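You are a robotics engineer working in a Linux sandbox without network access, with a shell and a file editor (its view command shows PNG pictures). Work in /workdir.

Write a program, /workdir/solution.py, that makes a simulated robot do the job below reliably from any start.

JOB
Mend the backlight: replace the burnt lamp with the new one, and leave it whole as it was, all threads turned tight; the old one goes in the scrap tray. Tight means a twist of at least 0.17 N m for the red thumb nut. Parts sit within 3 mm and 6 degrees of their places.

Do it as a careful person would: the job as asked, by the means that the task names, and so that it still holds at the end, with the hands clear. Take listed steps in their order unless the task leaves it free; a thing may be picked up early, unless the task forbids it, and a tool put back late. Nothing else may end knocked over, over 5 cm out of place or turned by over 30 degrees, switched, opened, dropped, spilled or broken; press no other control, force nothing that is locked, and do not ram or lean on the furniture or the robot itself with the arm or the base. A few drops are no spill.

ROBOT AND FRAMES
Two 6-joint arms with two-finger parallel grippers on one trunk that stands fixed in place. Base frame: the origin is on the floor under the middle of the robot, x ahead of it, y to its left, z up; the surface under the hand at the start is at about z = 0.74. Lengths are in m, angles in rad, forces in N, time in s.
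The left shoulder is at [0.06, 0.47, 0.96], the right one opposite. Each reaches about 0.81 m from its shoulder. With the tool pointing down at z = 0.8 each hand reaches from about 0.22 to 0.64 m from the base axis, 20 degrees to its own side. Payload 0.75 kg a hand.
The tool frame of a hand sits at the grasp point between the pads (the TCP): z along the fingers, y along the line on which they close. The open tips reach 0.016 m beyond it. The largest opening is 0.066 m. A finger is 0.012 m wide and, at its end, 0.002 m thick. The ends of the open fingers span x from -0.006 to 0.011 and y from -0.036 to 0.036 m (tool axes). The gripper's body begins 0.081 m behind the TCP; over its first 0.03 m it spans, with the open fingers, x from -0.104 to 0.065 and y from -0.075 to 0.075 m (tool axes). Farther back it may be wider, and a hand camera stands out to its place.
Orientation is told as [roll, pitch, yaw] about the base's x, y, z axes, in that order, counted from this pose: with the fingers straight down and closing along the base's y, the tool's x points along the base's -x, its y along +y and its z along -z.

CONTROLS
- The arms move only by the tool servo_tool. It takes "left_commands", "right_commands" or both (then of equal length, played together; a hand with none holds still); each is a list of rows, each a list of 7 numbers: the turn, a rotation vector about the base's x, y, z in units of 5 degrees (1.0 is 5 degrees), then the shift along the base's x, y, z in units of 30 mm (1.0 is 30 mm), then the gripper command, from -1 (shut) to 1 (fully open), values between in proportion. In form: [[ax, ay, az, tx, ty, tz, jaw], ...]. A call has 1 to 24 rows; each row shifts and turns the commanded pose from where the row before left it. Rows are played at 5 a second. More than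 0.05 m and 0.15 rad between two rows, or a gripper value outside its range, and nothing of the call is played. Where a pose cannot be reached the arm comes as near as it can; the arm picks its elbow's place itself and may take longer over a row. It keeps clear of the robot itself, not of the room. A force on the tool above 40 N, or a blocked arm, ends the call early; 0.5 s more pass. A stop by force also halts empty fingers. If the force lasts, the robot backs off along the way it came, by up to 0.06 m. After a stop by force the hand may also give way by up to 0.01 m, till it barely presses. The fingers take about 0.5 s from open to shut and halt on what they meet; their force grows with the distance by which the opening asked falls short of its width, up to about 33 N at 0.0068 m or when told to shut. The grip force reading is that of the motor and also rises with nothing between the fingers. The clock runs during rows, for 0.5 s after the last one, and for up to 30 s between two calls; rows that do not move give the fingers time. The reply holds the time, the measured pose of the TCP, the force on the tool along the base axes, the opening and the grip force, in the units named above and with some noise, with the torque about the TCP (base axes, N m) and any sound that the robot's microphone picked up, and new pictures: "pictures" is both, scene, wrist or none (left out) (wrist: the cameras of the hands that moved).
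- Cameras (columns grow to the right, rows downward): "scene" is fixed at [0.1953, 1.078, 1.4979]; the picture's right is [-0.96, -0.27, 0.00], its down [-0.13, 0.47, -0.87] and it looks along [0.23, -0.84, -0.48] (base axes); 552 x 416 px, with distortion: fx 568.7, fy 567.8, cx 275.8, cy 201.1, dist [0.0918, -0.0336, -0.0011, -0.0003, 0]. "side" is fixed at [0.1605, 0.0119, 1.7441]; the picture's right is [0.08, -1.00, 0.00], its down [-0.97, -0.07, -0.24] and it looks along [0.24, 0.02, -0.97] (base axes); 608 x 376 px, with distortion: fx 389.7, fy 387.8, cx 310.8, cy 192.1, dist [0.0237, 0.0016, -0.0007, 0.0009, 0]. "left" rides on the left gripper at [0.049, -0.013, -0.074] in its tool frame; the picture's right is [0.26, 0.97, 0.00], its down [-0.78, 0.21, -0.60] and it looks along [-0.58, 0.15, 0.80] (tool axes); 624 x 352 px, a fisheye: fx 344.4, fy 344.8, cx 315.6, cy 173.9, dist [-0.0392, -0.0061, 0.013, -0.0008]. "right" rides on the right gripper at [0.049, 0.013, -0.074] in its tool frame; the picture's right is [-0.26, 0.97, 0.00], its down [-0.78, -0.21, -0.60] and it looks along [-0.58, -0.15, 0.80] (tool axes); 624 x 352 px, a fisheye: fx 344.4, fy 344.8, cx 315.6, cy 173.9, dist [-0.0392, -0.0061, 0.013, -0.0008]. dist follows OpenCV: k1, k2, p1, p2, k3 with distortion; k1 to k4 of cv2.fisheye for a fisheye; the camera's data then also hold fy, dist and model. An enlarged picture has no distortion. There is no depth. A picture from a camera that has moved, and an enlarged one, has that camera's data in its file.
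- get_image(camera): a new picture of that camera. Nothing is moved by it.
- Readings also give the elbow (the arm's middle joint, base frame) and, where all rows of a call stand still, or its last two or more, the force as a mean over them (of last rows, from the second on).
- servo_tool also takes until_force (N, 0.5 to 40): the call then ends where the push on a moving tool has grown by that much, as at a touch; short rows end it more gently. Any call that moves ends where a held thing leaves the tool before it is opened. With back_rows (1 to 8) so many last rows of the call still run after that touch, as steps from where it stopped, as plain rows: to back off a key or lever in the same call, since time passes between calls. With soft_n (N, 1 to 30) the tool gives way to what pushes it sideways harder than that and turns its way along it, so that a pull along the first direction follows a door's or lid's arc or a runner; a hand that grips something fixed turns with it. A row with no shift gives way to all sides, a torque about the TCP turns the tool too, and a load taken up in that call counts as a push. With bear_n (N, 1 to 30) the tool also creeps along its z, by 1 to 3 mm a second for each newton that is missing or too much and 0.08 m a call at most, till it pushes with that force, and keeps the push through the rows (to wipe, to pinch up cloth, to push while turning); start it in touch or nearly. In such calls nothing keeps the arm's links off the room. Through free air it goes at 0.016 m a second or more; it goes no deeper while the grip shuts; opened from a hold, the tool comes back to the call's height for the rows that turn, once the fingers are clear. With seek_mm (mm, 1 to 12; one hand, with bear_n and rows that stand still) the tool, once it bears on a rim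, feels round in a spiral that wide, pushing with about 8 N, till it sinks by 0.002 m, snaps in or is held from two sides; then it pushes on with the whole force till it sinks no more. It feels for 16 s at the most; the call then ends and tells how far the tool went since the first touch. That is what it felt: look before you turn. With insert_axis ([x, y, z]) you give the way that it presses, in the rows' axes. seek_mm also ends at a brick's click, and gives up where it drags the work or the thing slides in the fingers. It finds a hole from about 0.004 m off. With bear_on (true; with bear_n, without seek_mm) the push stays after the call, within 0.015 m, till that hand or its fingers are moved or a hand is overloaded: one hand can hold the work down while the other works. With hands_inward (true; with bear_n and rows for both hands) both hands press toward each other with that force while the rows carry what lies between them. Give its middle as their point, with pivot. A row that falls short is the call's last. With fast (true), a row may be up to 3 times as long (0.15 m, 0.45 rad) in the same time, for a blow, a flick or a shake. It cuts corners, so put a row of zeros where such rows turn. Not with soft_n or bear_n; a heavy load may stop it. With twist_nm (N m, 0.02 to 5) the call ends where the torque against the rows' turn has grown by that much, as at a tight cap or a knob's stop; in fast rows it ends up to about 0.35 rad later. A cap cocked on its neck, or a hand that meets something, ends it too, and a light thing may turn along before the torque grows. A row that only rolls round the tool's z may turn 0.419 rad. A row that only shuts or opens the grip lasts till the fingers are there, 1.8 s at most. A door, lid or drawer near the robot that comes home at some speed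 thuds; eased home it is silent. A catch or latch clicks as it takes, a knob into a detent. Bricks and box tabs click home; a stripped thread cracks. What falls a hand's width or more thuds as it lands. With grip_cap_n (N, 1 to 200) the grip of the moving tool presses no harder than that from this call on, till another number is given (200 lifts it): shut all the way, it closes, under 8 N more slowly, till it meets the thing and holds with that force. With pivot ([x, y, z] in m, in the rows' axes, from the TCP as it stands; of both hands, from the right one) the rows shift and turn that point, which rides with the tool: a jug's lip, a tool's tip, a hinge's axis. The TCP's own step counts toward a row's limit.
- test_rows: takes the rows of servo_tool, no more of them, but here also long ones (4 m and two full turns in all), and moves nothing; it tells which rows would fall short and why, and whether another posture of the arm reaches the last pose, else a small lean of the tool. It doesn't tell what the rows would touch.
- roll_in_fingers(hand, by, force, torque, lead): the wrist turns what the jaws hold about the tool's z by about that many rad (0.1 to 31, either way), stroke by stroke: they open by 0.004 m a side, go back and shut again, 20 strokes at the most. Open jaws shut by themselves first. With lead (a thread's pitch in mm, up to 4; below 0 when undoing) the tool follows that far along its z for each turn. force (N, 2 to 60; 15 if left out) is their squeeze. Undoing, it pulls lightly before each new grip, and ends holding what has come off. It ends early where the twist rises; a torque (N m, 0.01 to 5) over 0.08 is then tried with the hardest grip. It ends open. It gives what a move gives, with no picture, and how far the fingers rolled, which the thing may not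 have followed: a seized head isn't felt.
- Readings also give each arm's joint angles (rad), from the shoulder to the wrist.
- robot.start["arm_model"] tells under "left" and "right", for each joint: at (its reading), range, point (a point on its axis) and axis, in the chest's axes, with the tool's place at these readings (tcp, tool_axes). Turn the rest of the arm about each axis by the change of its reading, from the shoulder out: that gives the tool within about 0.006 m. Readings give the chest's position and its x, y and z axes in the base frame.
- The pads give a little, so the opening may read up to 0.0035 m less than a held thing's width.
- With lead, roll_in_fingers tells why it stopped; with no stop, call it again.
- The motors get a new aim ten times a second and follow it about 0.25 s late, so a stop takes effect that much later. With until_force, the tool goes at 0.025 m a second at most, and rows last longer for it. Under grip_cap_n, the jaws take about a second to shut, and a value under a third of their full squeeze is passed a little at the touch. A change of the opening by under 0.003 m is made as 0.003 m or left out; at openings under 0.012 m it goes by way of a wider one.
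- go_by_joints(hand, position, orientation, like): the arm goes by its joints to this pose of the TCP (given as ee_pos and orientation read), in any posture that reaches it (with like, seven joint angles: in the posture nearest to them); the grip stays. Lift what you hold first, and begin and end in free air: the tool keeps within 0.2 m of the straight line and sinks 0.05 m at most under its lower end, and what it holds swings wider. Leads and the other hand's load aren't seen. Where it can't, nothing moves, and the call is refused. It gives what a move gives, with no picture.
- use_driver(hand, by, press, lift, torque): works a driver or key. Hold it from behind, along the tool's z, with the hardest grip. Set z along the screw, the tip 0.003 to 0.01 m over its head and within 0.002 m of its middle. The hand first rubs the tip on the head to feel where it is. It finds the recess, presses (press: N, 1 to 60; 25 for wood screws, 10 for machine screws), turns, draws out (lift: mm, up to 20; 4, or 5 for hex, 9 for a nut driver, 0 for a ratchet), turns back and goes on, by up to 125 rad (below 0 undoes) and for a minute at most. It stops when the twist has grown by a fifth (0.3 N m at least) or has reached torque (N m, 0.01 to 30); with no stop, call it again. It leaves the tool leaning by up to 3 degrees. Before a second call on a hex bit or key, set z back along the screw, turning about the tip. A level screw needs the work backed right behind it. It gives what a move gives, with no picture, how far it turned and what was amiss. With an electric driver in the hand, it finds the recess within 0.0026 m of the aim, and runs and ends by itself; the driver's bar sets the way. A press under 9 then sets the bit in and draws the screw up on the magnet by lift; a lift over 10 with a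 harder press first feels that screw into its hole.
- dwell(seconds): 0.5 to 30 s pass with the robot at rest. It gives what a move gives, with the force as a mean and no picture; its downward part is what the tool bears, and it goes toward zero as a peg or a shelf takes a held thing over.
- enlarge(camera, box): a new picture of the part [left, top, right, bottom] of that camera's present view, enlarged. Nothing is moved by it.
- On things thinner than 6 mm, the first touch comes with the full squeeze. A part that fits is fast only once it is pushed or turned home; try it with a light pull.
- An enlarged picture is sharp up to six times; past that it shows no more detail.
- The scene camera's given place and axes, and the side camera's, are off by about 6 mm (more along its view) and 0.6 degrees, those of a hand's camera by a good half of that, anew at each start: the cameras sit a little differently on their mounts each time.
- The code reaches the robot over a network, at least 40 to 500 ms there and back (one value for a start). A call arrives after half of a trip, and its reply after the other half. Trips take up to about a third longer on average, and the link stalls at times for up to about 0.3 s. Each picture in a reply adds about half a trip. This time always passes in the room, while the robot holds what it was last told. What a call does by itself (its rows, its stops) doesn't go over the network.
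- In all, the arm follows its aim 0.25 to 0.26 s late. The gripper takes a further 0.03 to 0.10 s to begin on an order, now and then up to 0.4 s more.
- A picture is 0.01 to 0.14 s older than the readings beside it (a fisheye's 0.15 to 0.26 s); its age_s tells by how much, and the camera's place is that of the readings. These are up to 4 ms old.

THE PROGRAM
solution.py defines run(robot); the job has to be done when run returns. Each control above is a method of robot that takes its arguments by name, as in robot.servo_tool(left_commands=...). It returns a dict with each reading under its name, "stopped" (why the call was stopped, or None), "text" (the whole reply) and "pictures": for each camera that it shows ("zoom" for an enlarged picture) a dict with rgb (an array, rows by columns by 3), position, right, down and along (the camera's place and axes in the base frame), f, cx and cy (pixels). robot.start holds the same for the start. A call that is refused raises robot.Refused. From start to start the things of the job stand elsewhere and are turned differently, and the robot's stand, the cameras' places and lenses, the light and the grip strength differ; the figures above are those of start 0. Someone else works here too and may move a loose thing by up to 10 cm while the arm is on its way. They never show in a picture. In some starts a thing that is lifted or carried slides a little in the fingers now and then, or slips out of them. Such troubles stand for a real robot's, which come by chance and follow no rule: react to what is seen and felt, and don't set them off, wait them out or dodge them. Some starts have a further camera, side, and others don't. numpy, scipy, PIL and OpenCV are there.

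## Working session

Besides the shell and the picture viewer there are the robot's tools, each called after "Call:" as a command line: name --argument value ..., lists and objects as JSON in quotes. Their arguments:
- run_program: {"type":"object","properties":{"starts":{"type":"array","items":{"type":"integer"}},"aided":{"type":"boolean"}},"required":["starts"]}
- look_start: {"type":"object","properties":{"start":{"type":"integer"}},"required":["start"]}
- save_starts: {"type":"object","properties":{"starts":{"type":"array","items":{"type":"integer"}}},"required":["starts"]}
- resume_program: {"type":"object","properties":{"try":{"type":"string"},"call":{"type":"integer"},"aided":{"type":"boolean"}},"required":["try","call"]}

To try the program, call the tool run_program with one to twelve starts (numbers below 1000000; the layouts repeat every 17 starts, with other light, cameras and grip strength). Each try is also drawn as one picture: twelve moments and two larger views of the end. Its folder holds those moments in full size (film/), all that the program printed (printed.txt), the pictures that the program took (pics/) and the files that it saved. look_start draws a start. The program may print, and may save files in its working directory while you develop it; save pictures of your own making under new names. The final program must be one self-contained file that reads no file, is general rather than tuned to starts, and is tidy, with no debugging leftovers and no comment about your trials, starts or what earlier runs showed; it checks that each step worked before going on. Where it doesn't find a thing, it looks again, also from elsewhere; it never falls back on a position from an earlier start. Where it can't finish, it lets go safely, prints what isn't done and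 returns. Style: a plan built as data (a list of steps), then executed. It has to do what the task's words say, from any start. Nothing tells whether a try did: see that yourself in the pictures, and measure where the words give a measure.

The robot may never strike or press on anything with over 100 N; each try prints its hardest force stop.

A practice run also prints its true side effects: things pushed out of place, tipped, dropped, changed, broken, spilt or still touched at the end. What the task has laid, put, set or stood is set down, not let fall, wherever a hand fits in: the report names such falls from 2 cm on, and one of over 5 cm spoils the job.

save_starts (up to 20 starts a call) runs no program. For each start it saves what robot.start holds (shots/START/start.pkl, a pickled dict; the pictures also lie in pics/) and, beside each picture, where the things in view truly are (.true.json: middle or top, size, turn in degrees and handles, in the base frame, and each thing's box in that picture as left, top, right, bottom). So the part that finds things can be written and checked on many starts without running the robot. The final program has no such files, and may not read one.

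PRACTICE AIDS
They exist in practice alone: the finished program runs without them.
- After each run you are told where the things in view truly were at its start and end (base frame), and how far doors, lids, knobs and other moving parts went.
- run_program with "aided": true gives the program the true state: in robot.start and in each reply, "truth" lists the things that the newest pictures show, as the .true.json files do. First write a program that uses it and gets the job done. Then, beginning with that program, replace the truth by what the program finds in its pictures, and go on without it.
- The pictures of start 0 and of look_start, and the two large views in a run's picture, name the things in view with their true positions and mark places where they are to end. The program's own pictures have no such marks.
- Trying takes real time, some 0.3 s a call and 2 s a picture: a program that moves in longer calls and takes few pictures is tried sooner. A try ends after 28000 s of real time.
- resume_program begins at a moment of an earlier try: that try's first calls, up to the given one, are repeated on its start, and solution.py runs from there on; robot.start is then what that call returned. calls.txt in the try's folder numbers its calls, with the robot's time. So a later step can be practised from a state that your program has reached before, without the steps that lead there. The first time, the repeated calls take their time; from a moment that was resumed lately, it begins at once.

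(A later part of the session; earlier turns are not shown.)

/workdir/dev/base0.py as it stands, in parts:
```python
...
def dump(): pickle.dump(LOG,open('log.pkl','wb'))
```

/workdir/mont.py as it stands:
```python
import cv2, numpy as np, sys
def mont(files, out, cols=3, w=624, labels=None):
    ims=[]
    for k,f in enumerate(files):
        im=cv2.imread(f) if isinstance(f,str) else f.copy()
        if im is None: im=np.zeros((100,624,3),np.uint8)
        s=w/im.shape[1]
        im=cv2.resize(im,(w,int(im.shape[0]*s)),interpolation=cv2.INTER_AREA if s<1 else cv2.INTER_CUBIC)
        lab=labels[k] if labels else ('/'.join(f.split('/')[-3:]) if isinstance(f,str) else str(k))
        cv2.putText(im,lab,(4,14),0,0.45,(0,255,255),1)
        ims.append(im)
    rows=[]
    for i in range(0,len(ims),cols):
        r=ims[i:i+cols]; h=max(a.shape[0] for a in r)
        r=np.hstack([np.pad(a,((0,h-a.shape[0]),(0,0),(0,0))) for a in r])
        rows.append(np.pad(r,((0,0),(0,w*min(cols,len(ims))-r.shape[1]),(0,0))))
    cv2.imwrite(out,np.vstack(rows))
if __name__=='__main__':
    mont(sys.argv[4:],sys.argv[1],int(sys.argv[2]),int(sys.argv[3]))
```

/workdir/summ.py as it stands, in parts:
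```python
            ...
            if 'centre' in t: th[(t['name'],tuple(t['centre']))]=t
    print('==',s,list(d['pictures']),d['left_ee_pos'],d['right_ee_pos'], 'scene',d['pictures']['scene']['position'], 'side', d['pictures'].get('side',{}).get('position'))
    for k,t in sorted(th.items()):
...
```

View /workdir/view/m.png

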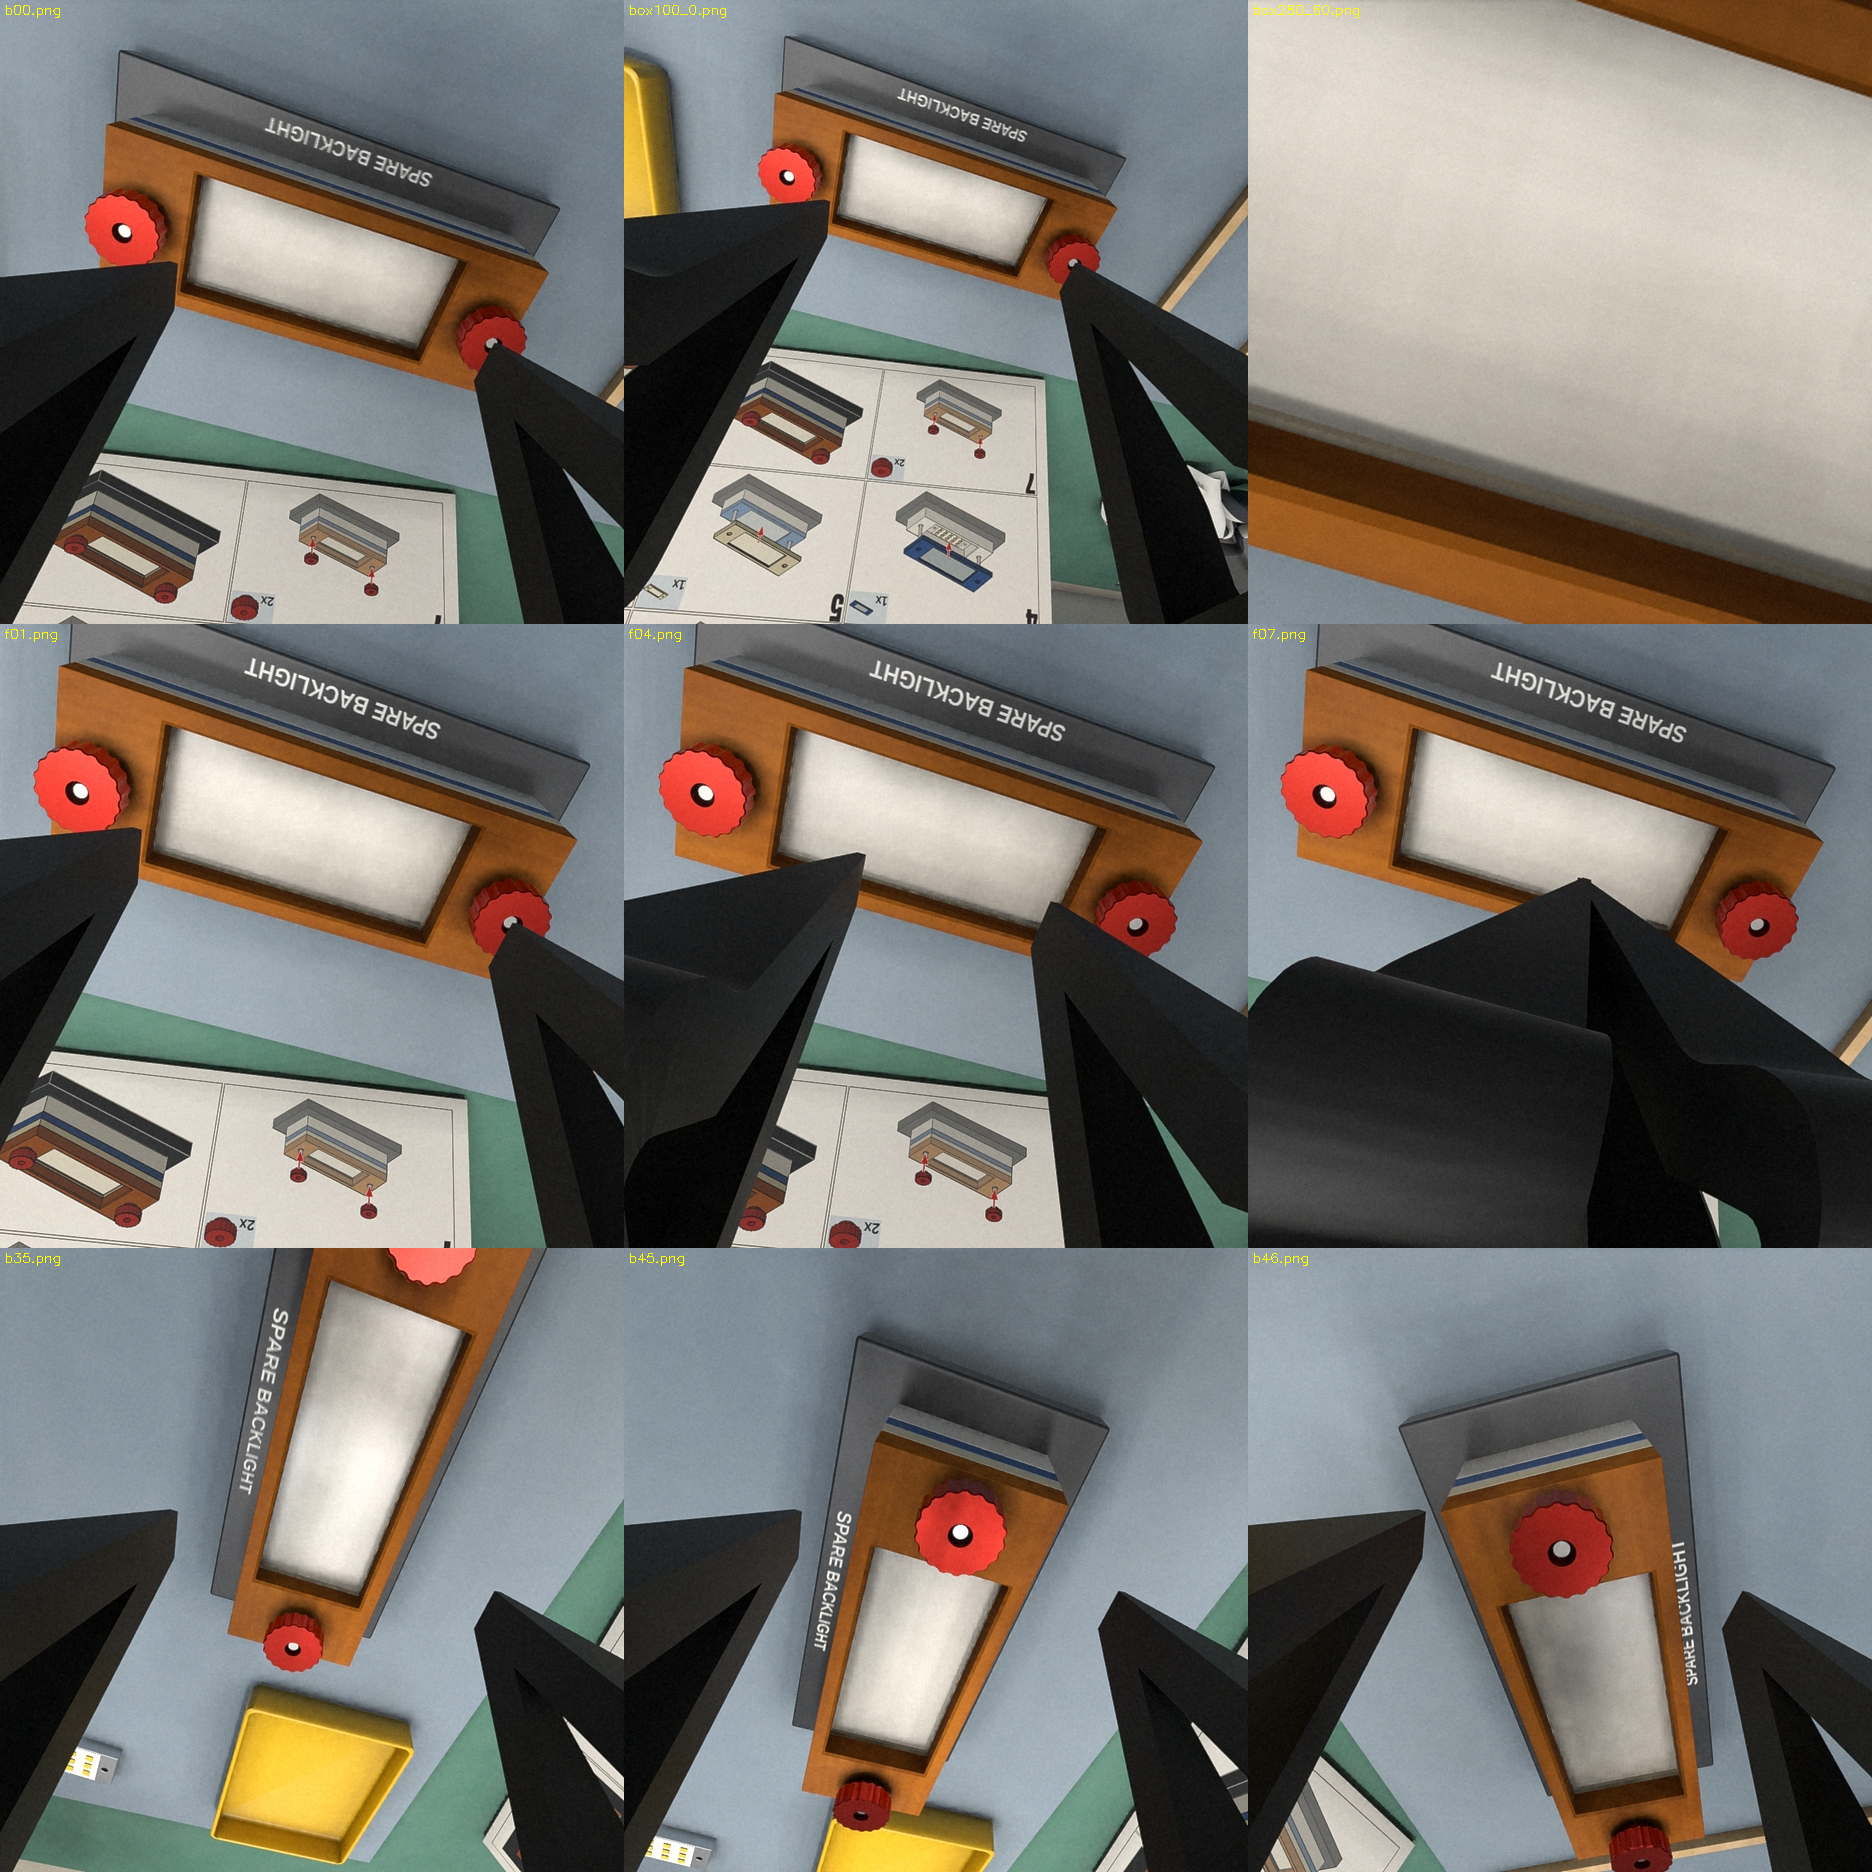

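```bash
cd /workdir && cat > dev/vis0.py <<'E'
import numpy as np, cv2
from scipy.spatial.transform import Rotation as Rot
np.set_printoptions(precision=4, suppress=True, linewidth=200)
def rv(R): return Rot.from_matrix(R).as_rotvec()
def rm(v): return Rot.from_rotvec(v).as_matrix()
def pose(p=(0,0,0),R=None):
    T=np.eye(4); T[:3,3]=p
    if R is not None: T[:3,:3]=R
    return T
def inv(T): return pose(-T[:3,:3].T@T[:3,3],T[:3,:3].T)
def app(T,P): return np.asarray(P)@T[:3,:3].T+T[:3,3]
class View:
    def __init__(s,pic):
        s.rgb=pic['rgb'].astype(np.float32); s.f=pic['f']; s.c=np.array([pic['cx'],pic['cy']])
        s.T=pose(pic['position'],Rot.from_matrix(np.column_stack([pic['right'],pic['down'],pic['along']])).as_matrix())
        s.cues={}
    def proj(s,P): return P[...,:2]/np.maximum(P[...,2:],1e-4)*s.f+s.c
    def cue(s,n):
        if n not in s.cues:
            L=np.log(cv2.GaussianBlur(s.rgb,(0,0),0.8)+12); r,g,b=L[...,0],L[...,1],L[...,2]
            s.cues[n]={'warm':lambda:r-b,'neutral':lambda:3*(r-b)-0.5*g,'red':lambda:1.5*(r-g),'bright':lambda:g,'dark':lambda:-g}[n]()
        return s.cues[n]
def sample(img,uv):
    sh=uv.shape[:-1]; m=uv.reshape(sh[0],-1,2).astype(np.float32)
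    out=cv2.remap(img,m[...,0],m[...,1],cv2.INTER_LINEAR,borderMode=cv2.BORDER_REPLICATE)
    return out.reshape(sh+img.shape[2:])
def rect_edges(hx,hy,z0,z1,eye,hole=False,step=0.003):
    P,Tn,N=[],[],[]
    for ax,h,l in ((0,hx,hy),(1,hy,hx)):
        for sg in (-1,1):
            n=np.zeros(3); n[ax]=sg*(-1 if hole else 1); t=np.zeros(3); t[1-ax]=1
            mid=np.zeros(3); mid[ax]=sg*h
            mid[2]=z0 if (eye-mid)@n>0 else z1
            k=np.linspace(-l+0.002,l-0.002,int(2*l/step))
            P.append(mid+k[:,None]*t); Tn.append(np.tile(t,(len(k),1))); N.append(np.tile(n,(len(k),1)))
    return np.vstack(P),np.vstack(Tn),np.vstack(N)
def hidden(P,eye,boxes):
    d=eye-P; d=np.where(np.abs(d)<1e-9,1e-9,d); h=np.zeros(len(P),bool)
    for lo,hi in boxes:
        a,b=(np.array(lo)+3e-4-P)/d,(np.array(hi)-3e-4-P)/d
        t0,t1=np.minimum(a,b).max(1),np.maximum(a,b).min(1)
        h|=(t0<t1)&(t1>0)&(t0<1)
    return h
WIN=[0.020,0.048]
def backlight(eye):
    wx,wy=WIN
    out=[]
    for name,cue,e in (('wood','warm',rect_edges(0.028,0.08,0.052,0.064,eye)),('win','warm',rect_edges(wx,wy,0.052,0.064,eye,True)),('base','neutral',rect_edges(0.045,0.095,0,0.016,eye))):
        boxes=[((-.028,-.08,.016),(.028,.08,.052)),((-.028,-.08,.052),(-wx,.08,.064)),((wx,-.08,.052),(.028,.08,.064)),((-.028,wy,.052),(.028,.08,.064)),((-.028,-.08,.052),(.028,-wy,.064)),
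          ((-.013,.055,.064),(.013,.081,.079)),((-.013,-.081,.064),(.013,-.055,.079))]
        v=~hidden(e[0],eye,boxes)&~hidden(e[0]+e[2]*0.0015,eye,[b for b in boxes[5:]]+([boxes[0]]+boxes[1:5] if name=='base' else []))
        out.append((name,cue,e[0][v],e[1][v],e[2][v]))
    return out
def edges_in(view,T,model,free):
    eye=inv(T)[:3,3]; res=[]
    for name,cue,P,Tn,N in model(eye):
        Pc=app(T,P); uv=view.proj(Pc); t=view.proj(app(T,P+Tn*1e-4))-uv; t/=np.linalg.norm(t,axis=1)[:,None]+1e-12
        n=np.column_stack([t[:,1],-t[:,0]]); n*=np.sign(((view.proj(app(T,P+N*1e-4))-uv)*n).sum(1))[:,None]
        H,W=view.rgb.shape[:2]
        ok=(Pc[:,2]>0.01)&(uv>4).all(1)&(uv<[W-5,H-5]).all(1)
        ok[ok]=free[uv[ok,1].astype(int),uv[ok,0].astype(int)]
        res.append((name,cue,P[ok],uv[ok],n[ok]))
    return res
def solve(view,T,P,target,n,w,T0,sig,scale):
    for it in range(6):
        Pc=app(T,P); uv=view.proj(Pc); r=((target-uv)*n).sum(1)
        g=np.column_stack([n*view.f/Pc[:,2:],-(n*Pc[:,:2]).sum(1)*view.f/Pc[:,2]**2])
        J=np.hstack([g,np.cross(Pc,g)])
        ww=w/(1+(r/scale)**2)**2
        D=T0@inv(T); e=np.r_[D[:3,3],rv(D[:3,:3])]
        Wp=np.diag(1/np.array(sig)**2)
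        H=J.T@(J*ww[:,None])/scale**2/4+Wp
        x=np.linalg.solve(H,J.T@(ww*r)/scale**2/4+Wp@e)
        T=pose(x[:3],rm(x[3:]))@T
    return T,r,H
def fit(view,T,model,free,wide=60,dbg=None):
    T0=T.copy(); sig=[0.01]*3+[0.1]*3
    if wide:
        E=edges_in(view,T,model,free); best=(-1e9,)
        G={c:np.dstack(np.gradient(cv2.GaussianBlur(view.cue(c),(0,0),3))[::-1])*cv2.erode(free.astype(np.uint8),np.ones((7,7)))[...,None] for c in {e[1] for e in E}}
        mid=np.vstack([e[3] for e in E]).mean(0); g=np.arange(-wide,wide+1,3); S=np.stack(np.meshgrid(g,g),-1).reshape(-1,2)
        for th in np.radians([-6,-4,-2,0,2,4,6]):
          for sc in (0.94,1,1.06):
            A=sc*np.array([[np.cos(th),-np.sin(th)],[np.sin(th),np.cos(th)]]); score=0
            for _,c,P,uv,n in E:
                if len(P): score=score+np.clip(-(sample(G[c],((uv[::2]-mid)@A.T+mid)[None]+S[:,None])*n[::2]).sum(2),-0.03,0.08).sum(1)
            k=score.argmax()
            if score[k]>best[0]: best=(score[k],A,S[k])
        P,uv,n=[np.vstack([e[i] for e in E]) for i in (2,3,4)]
        T,r,H=solve(view,T,P,(uv-mid)@best[1].T+mid+best[2],n,np.ones(len(P)),T0,sig,30)
    for reach in (12,8,5,3,2):
        E=edges_in(view,T,model,free); out=[]
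        for name,c,P,uv,n in E:
            if not len(P): continue
            k=np.arange(-reach-1,reach+1.01,0.5); t=n[:,::-1]*[1,-1]
            pts=uv[:,None,None]+k[None,:,None,None]*n[:,None,None]+np.array([-2,-1,0,1,2])[None,None,:,None]*t[:,None,None]
            prof=sample(view.cue(c),pts).mean(2); gr=prof[:,:-4]-prof[:,4:]; kk=k[2:-2]
            i=(np.minimum(gr,0.5)+0.1*gr-0.1*(kk/reach)**2).argmax(1); st=gr[np.arange(len(P)),i]; off=kk[i]
            if reach<=3:
                col=sample(view.rgb,pts).mean(2); cg=np.linalg.norm(col[:,:-2]-col[:,2:],axis=2)**2*(np.abs(k[1:-1][None]-off[:,None])<=1.6)
                off=(cg*k[1:-1]).sum(1)/(cg.sum(1)+1e-9)
            out.append((P,uv+off[:,None]*n,n,np.clip(st/0.25-0.2,0,1),[name]*len(P)))
        P,tg,n=[np.vstack([o[i] for o in out]) for i in range(3)]; w=np.concatenate([o[3] for o in out]); names=np.concatenate([o[4] for o in out])
        T,r,H=solve(view,T,P,tg,n,w,T0,sig,reach/2.5)
    good=(np.abs(r)<1)&(w>0.3)
    if dbg is not None:
        im=view.rgb[...,::-1].astype(np.uint8).copy()
        for u,g in zip(view.proj(app(T,P)),good): cv2.circle(im,tuple(int(round(x)) for x in u),1,(0,255,0) if g else (0,0,255),-1)
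        dbg.append(im)
    return T,dict(good=good.mean(),n=len(P),rms=r[good].std(),sd=np.sqrt(np.diag(np.linalg.inv(H))),r=r,P=P,names=names,ok=good,nrm=n,tg=tg)
def finger_free(view):
    d=(cv2.GaussianBlur(view.rgb,(0,0),1.5).max(2)<52).astype(np.uint8); d=cv2.morphologyEx(d,cv2.MORPH_OPEN,np.ones((13,13)))
    return cv2.dilate(d,np.ones((11,11)))==0
E
cat > dev/a1.py <<'E'
import sys,pickle; sys.path.insert(0,'dev'); sys.path.insert(0,'.')
from vis0 import *
from mont import mont
for run in sys.argv[1:]:
    L=pickle.load(open(f'runs/{run}/log.pkl','rb')); B=pose([0.475,0.14,0.748]); dbg=[]; lab=[]; res=[]
    for e in L:
        if 'arm' not in e: continue
        v=View(e['pic']); T,info=fit(v,inv(v.T)@B,backlight,finger_free(v),dbg=dbg); lab.append(e['name'])
        C=B@inv(T); a=e['arm']
        res.append(dict(name=e['name'],read=v.T,true=C,q=a['left_joint angles'],p=a['left_ee_pos'],o=a['left_orientation'],cp=e['cp'],cR=e['cR'],info=info,f=a['left_ft_force'],tq=a['left_ft_torque']))
        print(e['name'],'good %.2f n %d rms %.2f'%(info['good'],info['n'],info['rms']),'dpos',((C-v.T)[:3,3]*1000).round(1),'drot',np.degrees(rv(C[:3,:3]@v.T[:3,:3].T)).round(2),'q',np.array(a['left_joint angles'])[[0,1,3,4,5,6]], [ '%.2f'%info['r'][info['ok']&(info['names']==n)].mean() for n in ('wood','win','base')])
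    pickle.dump(res,open(f'runs/{run}/res.pkl','wb'))
    mont(dbg[::6],'view/m.png',3,624,lab[::6])
E
time python3 dev/a1.py 005_start19 2>&1 | grep -v Warn
```

```text
  print(e['name'],'good %.2f n %d rms %.2f'%(info['good'],info['n'],info['rms']),'dpos',((C-v.T)[:3,3]*1000).round(1),'drot',np.degrees(rv(C[:3,:3]@v.T[:3,:3].T)).round(2),'q',np.array(a['left_joint angles'])[[0,1,3,4,5,6]], [ '%.2f'%info['r'][info['ok']&(info['names']==n)].mean() for n in ('wood','win','base')])
  ret = ret.dtype.type(ret / rcount)
b00 good 0.63 n 274 rms 0.19 dpos [5.7 1.4 5.5] drot [-1.98  3.29  2.46] q [ 0.696  0.614  1.154 -0.002  1.367  0.695] ['-0.00', 'nan', '-0.03']
f01 good 0.57 n 249 rms 0.29 dpos [ 9.4 -4.4 -2.3] drot [-0.19  3.97  2.8 ] q [ 0.696  0.616  1.152 -0.002  1.368  0.695] ['0.03', '-0.07', '-0.03']
f02 good 0.61 n 247 rms 0.12 dpos [ 5.5 -3.2  5.2] drot [-1.68  3.1   2.52] q [ 0.696  0.621  1.143 -0.002  1.375  0.693] ['0.01', '0.01', '-0.02']
f03 good 0.61 n 240 rms 0.17 dpos [5.7 0.8 5.4] drot [-1.96  3.18  2.46] q [0.696 0.621 1.143 0.005 1.375 0.693] ['-0.00', 'nan', '-0.04']
f04 good 0.64 n 231 rms 0.27 dpos [5.9 1.2 5. ] drot [-2.09  3.18  2.45] q [0.696 0.621 1.143 0.002 1.375 0.693] ['-0.09', 'nan', '0.04']
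f05 good 0.65 n 227 rms 0.23 dpos [5.8 1.8 4.8] drot [-2.18  3.17  2.41] q [0.696 0.623 1.138 0.002 1.384 0.693] ['-0.09', 'nan', '-0.01']
f06 good 0.55 n 220 rms 0.20 dpos [ 8.1 -0.4  1. ] drot [-1.95  3.61  2.48] q [0.695 0.623 1.14  0.002 1.377 0.693] ['0.02', '0.03', '-0.04']
f07 good 0.66 n 224 rms 0.20 dpos [5.9 2.3 4.8] drot [-2.23  3.19  2.43] q [0.695 0.625 1.138 0.002 1.382 0.693] ['-0.06', 'nan', '-0.03']
f08 good 0.61 n 255 rms 0.16 dpos [5.4 1.2 5.3] drot [-1.94  3.08  2.46] q [0.695 0.625 1.138 0.002 1.381 0.693] ['0.01', 'nan', '-0.05']
b09 good 0.66 n 276 rms 0.16 dpos [3.9 1.1 3.8] drot [-2.04  2.55  2.42] q [0.682 0.648 1.096 0.003 1.396 0.681] ['-0.03', 'nan', '-0.02']
b10 good 0.63 n 270 rms 0.13 dpos [ 5.4 -1.7  5. ] drot [-1.5   3.08  2.61] q [0.691 0.646 1.14  0.003 1.377 0.686] ['-0.00', 'nan', '-0.02']
b11 good 0.62 n 276 rms 0.19 dpos [ 7.2 -2.1  6.8] drot [-1.53  3.76  2.66] q [0.703 0.616 1.189 0.003 1.358 0.698] ['0.01', 'nan', '-0.03']
b12 good 0.63 n 272 rms 0.21 dpos [5.7 1.7 5.6] drot [-1.98  3.25  2.46] q [0.693 0.616 1.155 0.003 1.368 0.691] ['-0.00', 'nan', '-0.04']
b13 good 0.64 n 266 rms 0.24 dpos [ 5.6 -1.7  4.8] drot [-1.39  3.17  2.67] q [0.679 0.616 1.185 0.003 1.358 0.677] ['-0.10', 'nan', '0.02']
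b14 good 0.63 n 273 rms 0.18 dpos [5.9 1.3 5.6] drot [-1.99  3.24  2.43] q [0.693 0.616 1.152 0.003 1.372 0.688] ['-0.00', 'nan', '-0.03']
b15 good 0.63 n 272 rms 0.18 dpos [5.5 1.3 5.3] drot [-1.97  3.17  2.41] q [0.705 0.642 1.107 0.003 1.391 0.7  ] ['-0.01', 'nan', '-0.02']
b16 good 0.63 n 271 rms 0.17 dpos [5.2 1.4 5.2] drot [-1.93  3.09  2.51] q [0.693 0.642 1.14  0.003 1.377 0.691] ['-0.00', 'nan', '-0.02']
b17 good 0.63 n 270 rms 0.17 dpos [5.6 1.2 5.1] drot [-1.95  3.12  2.48] q [0.693 0.641 1.127 0.003 1.4   0.691] ['-0.01', 'nan', '-0.02']
b18 good 0.63 n 270 rms 0.17 dpos [5.4 1.4 5. ] drot [-1.98  3.07  2.47] q [0.693 0.639 1.136 0.003 1.379 0.691] ['-0.01', 'nan', '-0.03']
b19 good 0.63 n 269 rms 0.15 dpos [5.5 1.4 5.2] drot [-1.97  3.12  2.54] q [0.693 0.639 1.161 0.003 1.349 0.691] ['-0.00', 'nan', '-0.03']
b20 good 0.64 n 267 rms 0.17 dpos [5.4 0.9 5.3] drot [-1.88  3.16  2.55] q [0.693 0.639 1.152 0.003 1.372 0.691] ['0.01', 'nan', '-0.03']
b21 good 0.63 n 270 rms 0.18 dpos [5.6 0.8 5. ] drot [-1.84  3.11  2.46] q [ 0.712  0.654  1.084 -0.047  1.445  0.716] ['-0.03', 'nan', '-0.01']
b22 good 0.62 n 270 rms 0.17 dpos [5.1 0.6 5. ] drot [-1.81  3.03  2.55] q [0.693 0.648 1.138 0.    1.375 0.702] ['-0.03', 'nan', '-0.03']
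b23 good 0.63 n 271 rms 0.17 dpos [5.3 1.2 5.6] drot [-2.02  3.12  2.52] q [0.674 0.613 1.201 0.056 1.304 0.667] ['-0.00', 'nan', '-0.02']
b24 good 0.63 n 273 rms 0.17 dpos [5.4 1.5 5.2] drot [-1.99  3.13  2.44] q [0.691 0.618 1.148 0.003 1.37  0.693] ['-0.01', 'nan', '-0.02']
b25 good 0.65 n 275 rms 0.22 dpos [5.1 1.4 4.8] drot [-1.93  2.94  2.4 ] q [0.677 0.663 1.072 0.049 1.459 0.672] ['-0.06', 'nan', '0.02']
b26 good 0.63 n 270 rms 0.16 dpos [5.2 1.3 5.1] drot [-1.92  3.06  2.52] q [0.691 0.651 1.133 0.007 1.384 0.689] ['-0.00', 'nan', '-0.03']
b27 good 0.63 n 269 rms 0.16 dpos [5.8 1.3 5.4] drot [-1.96  3.33  2.57] q [ 0.707  0.609  1.204 -0.04   1.297  0.717] ['0.00', 'nan', '-0.04']
b28 good 0.63 n 273 rms 0.18 dpos [5.8 1.  5.4] drot [-1.92  3.18  2.5 ] q [0.693 0.62  1.148 0.003 1.372 0.695] ['0.00', 'nan', '-0.04']
b29 good 0.63 n 276 rms 0.20 dpos [5.7 0.7 5.1] drot [-1.88  3.04  2.48] q [0.693 0.625 1.14  0.    1.379 0.764] ['-0.02', 'nan', '-0.01']
b30 good 0.63 n 272 rms 0.17 dpos [5.4 1.2 5.4] drot [-1.95  3.1   2.47] q [0.693 0.625 1.141 0.    1.372 0.693] ['-0.01', 'nan', '-0.03']
b31 good 0.63 n 271 rms 0.17 dpos [5.6 1.6 5.5] drot [-2.    3.26  2.43] q [0.693 0.625 1.14  0.    1.382 0.627] ['-0.00', 'nan', '-0.02']
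b32 good 0.63 n 272 rms 0.18 dpos [5.4 1.3 5.2] drot [-2.    3.11  2.45] q [0.693 0.625 1.14  0.    1.377 0.689] ['-0.01', 'nan', '-0.03']
b33 good 0.68 n 285 rms 0.21 dpos [0.8 0.3 2.6] drot [-1.75  2.17  2.36] q [0.668 0.679 1.037 0.003 1.428 0.147] ['0.03', 'nan', '-0.08']
b34 good 0.68 n 303 rms 0.28 dpos [ 0.4 -0.1  2.1] drot [-1.29  2.63  2.55] q [ 0.672  0.679  1.047  0.002  1.417 -0.38 ] ['-0.25', 'nan', '0.15']
b35 good 0.70 n 304 rms 0.27 dpos [-2.3  0.9  0.8] drot [-1.5   1.98  2.44] q [ 0.672  0.679  1.056  0.003  1.417 -0.906] ['0.26', '-0.01', '-0.26']
b36 good 0.69 n 299 rms 0.30 dpos [-1.7  2.9 -0.4] drot [-1.42  2.03  2.4 ] q [ 0.668  0.677  1.042  0.     1.419 -1.428] ['0.29', '-0.01', '-0.26']
b37 good 0.69 n 313 rms 0.43 dpos [-3.7  5.6 -0.5] drot [-1.13  0.96  2.28] q [ 0.668  0.675  1.044  0.005  1.419 -1.953] ['-0.21', 'nan', '0.28']
b38 good 0.69 n 300 rms 0.26 dpos [-2.3  1.1  0.9] drot [-1.53  2.    2.39] q [ 0.675  0.675  1.038 -0.005  1.426 -0.897] ['0.26', '-0.01', '-0.25']
b39 good 0.69 n 286 rms 0.21 dpos [ 1.2 -0.   2.8] drot [-1.67  2.28  2.4 ] q [ 0.675  0.675  1.049 -0.003  1.421  0.154] ['0.04', 'nan', '-0.06']
b40 good 0.59 n 321 rms 0.34 dpos [1.4 0.4 2. ] drot [-0.95  1.07  2.68] q [ 0.675  0.679  1.04  -0.003  1.426  1.201] ['0.23', '-0.01', '-0.18']
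b41 good 0.70 n 302 rms 0.24 dpos [5.  4.4 3.3] drot [-1.82  1.71  2.45] q [ 0.674  0.677  1.051 -0.005  1.417  1.719] ['0.23', '-0.03', '-0.23']
b42 good 0.70 n 303 rms 0.23 dpos [5.7 6.1 2.3] drot [-1.65  1.77  2.42] q [ 0.674  0.677  1.049 -0.002  1.415  2.246] ['0.22', '-0.03', '-0.21']
b43 good 0.69 n 304 rms 0.24 dpos [5.2 4.6 3.6] drot [-1.84  1.74  2.4 ] q [0.668 0.675 1.042 0.002 1.422 1.71 ] ['0.22', '-0.03', '-0.22']
b44 good 0.66 n 277 rms 0.19 dpos [2.5 0.1 3.2] drot [-1.82  2.03  2.4 ] q [0.665 0.675 1.051 0.007 1.415 0.66 ] ['0.02', 'nan', '-0.06']
b45 good 0.61 n 370 rms 0.29 dpos [-2.3 -0.1  5.2] drot [-0.06  1.85  2.82] q [ 0.56   0.564  1.382  0.002  1.194 -1.016] ['0.07', 'nan', '-0.08']
b46 good 0.75 n 369 rms 0.32 dpos [5.4 2.3 2.8] drot [-1.56  1.84  2.26] q [0.766 0.965 0.693 0.005 1.513 1.815] ['0.23', 'nan', '-0.23']
b47 good 0.63 n 268 rms 0.30 dpos [-0.   1.7  2.4] drot [-1.17  2.15  1.72] q [ 0.597  1.047  0.469  0.216  1.936 -0.929] ['0.12', '-0.01', '-0.31']
b48 good 0.58 n 266 rms 0.19 dpos [ 2.2  1.6 -0.6] drot [-0.6   2.77  1.37] q [ 0.628  1.11   0.295  0.126  2.068 -1.243] ['-0.06', '-0.06', '-0.01']
b49 good 0.66 n 265 rms 0.13 dpos [ 0.2 -1.7  3.4] drot [-1.37  1.89  2.78] q [ 0.813  0.386  1.464 -0.007  1.293  0.813] ['-0.01', 'nan', '-0.01']
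b50 good 0.60 n 184 rms 0.14 dpos [ 0.9 -0.6  1.5] drot [-1.43  1.8   3.45] q [ 0.925  0.337  1.805 -0.38   0.815  1.157] ['0.03', 'nan', '-0.07']
b51 good 0.79 n 370 rms 0.21 dpos [-3.5  2.8  0.5] drot [-1.79  1.61  2.73] q [ 0.428  0.403  1.447  0.003  1.302 -1.152] ['0.13', '-0.77', '-0.12']
b52 good 0.58 n 365 rms 0.24 dpos [-2.2  1.6  2.6] drot [-1.95  1.15  1.72] q [ 0.7    0.618  0.822 -0.009  1.714  0.7  ] ['0.15', 'nan', '-0.15']
b53 good 0.62 n 274 rms 0.19 dpos [6.6 1.5 6. ] drot [-1.94  3.45  2.5 ] q [0.695 0.607 1.173 0.002 1.363 0.696] ['0.00', 'nan', '-0.03']
real	0m14.333s
user	0m14.036s
sys	0m0.380s
```

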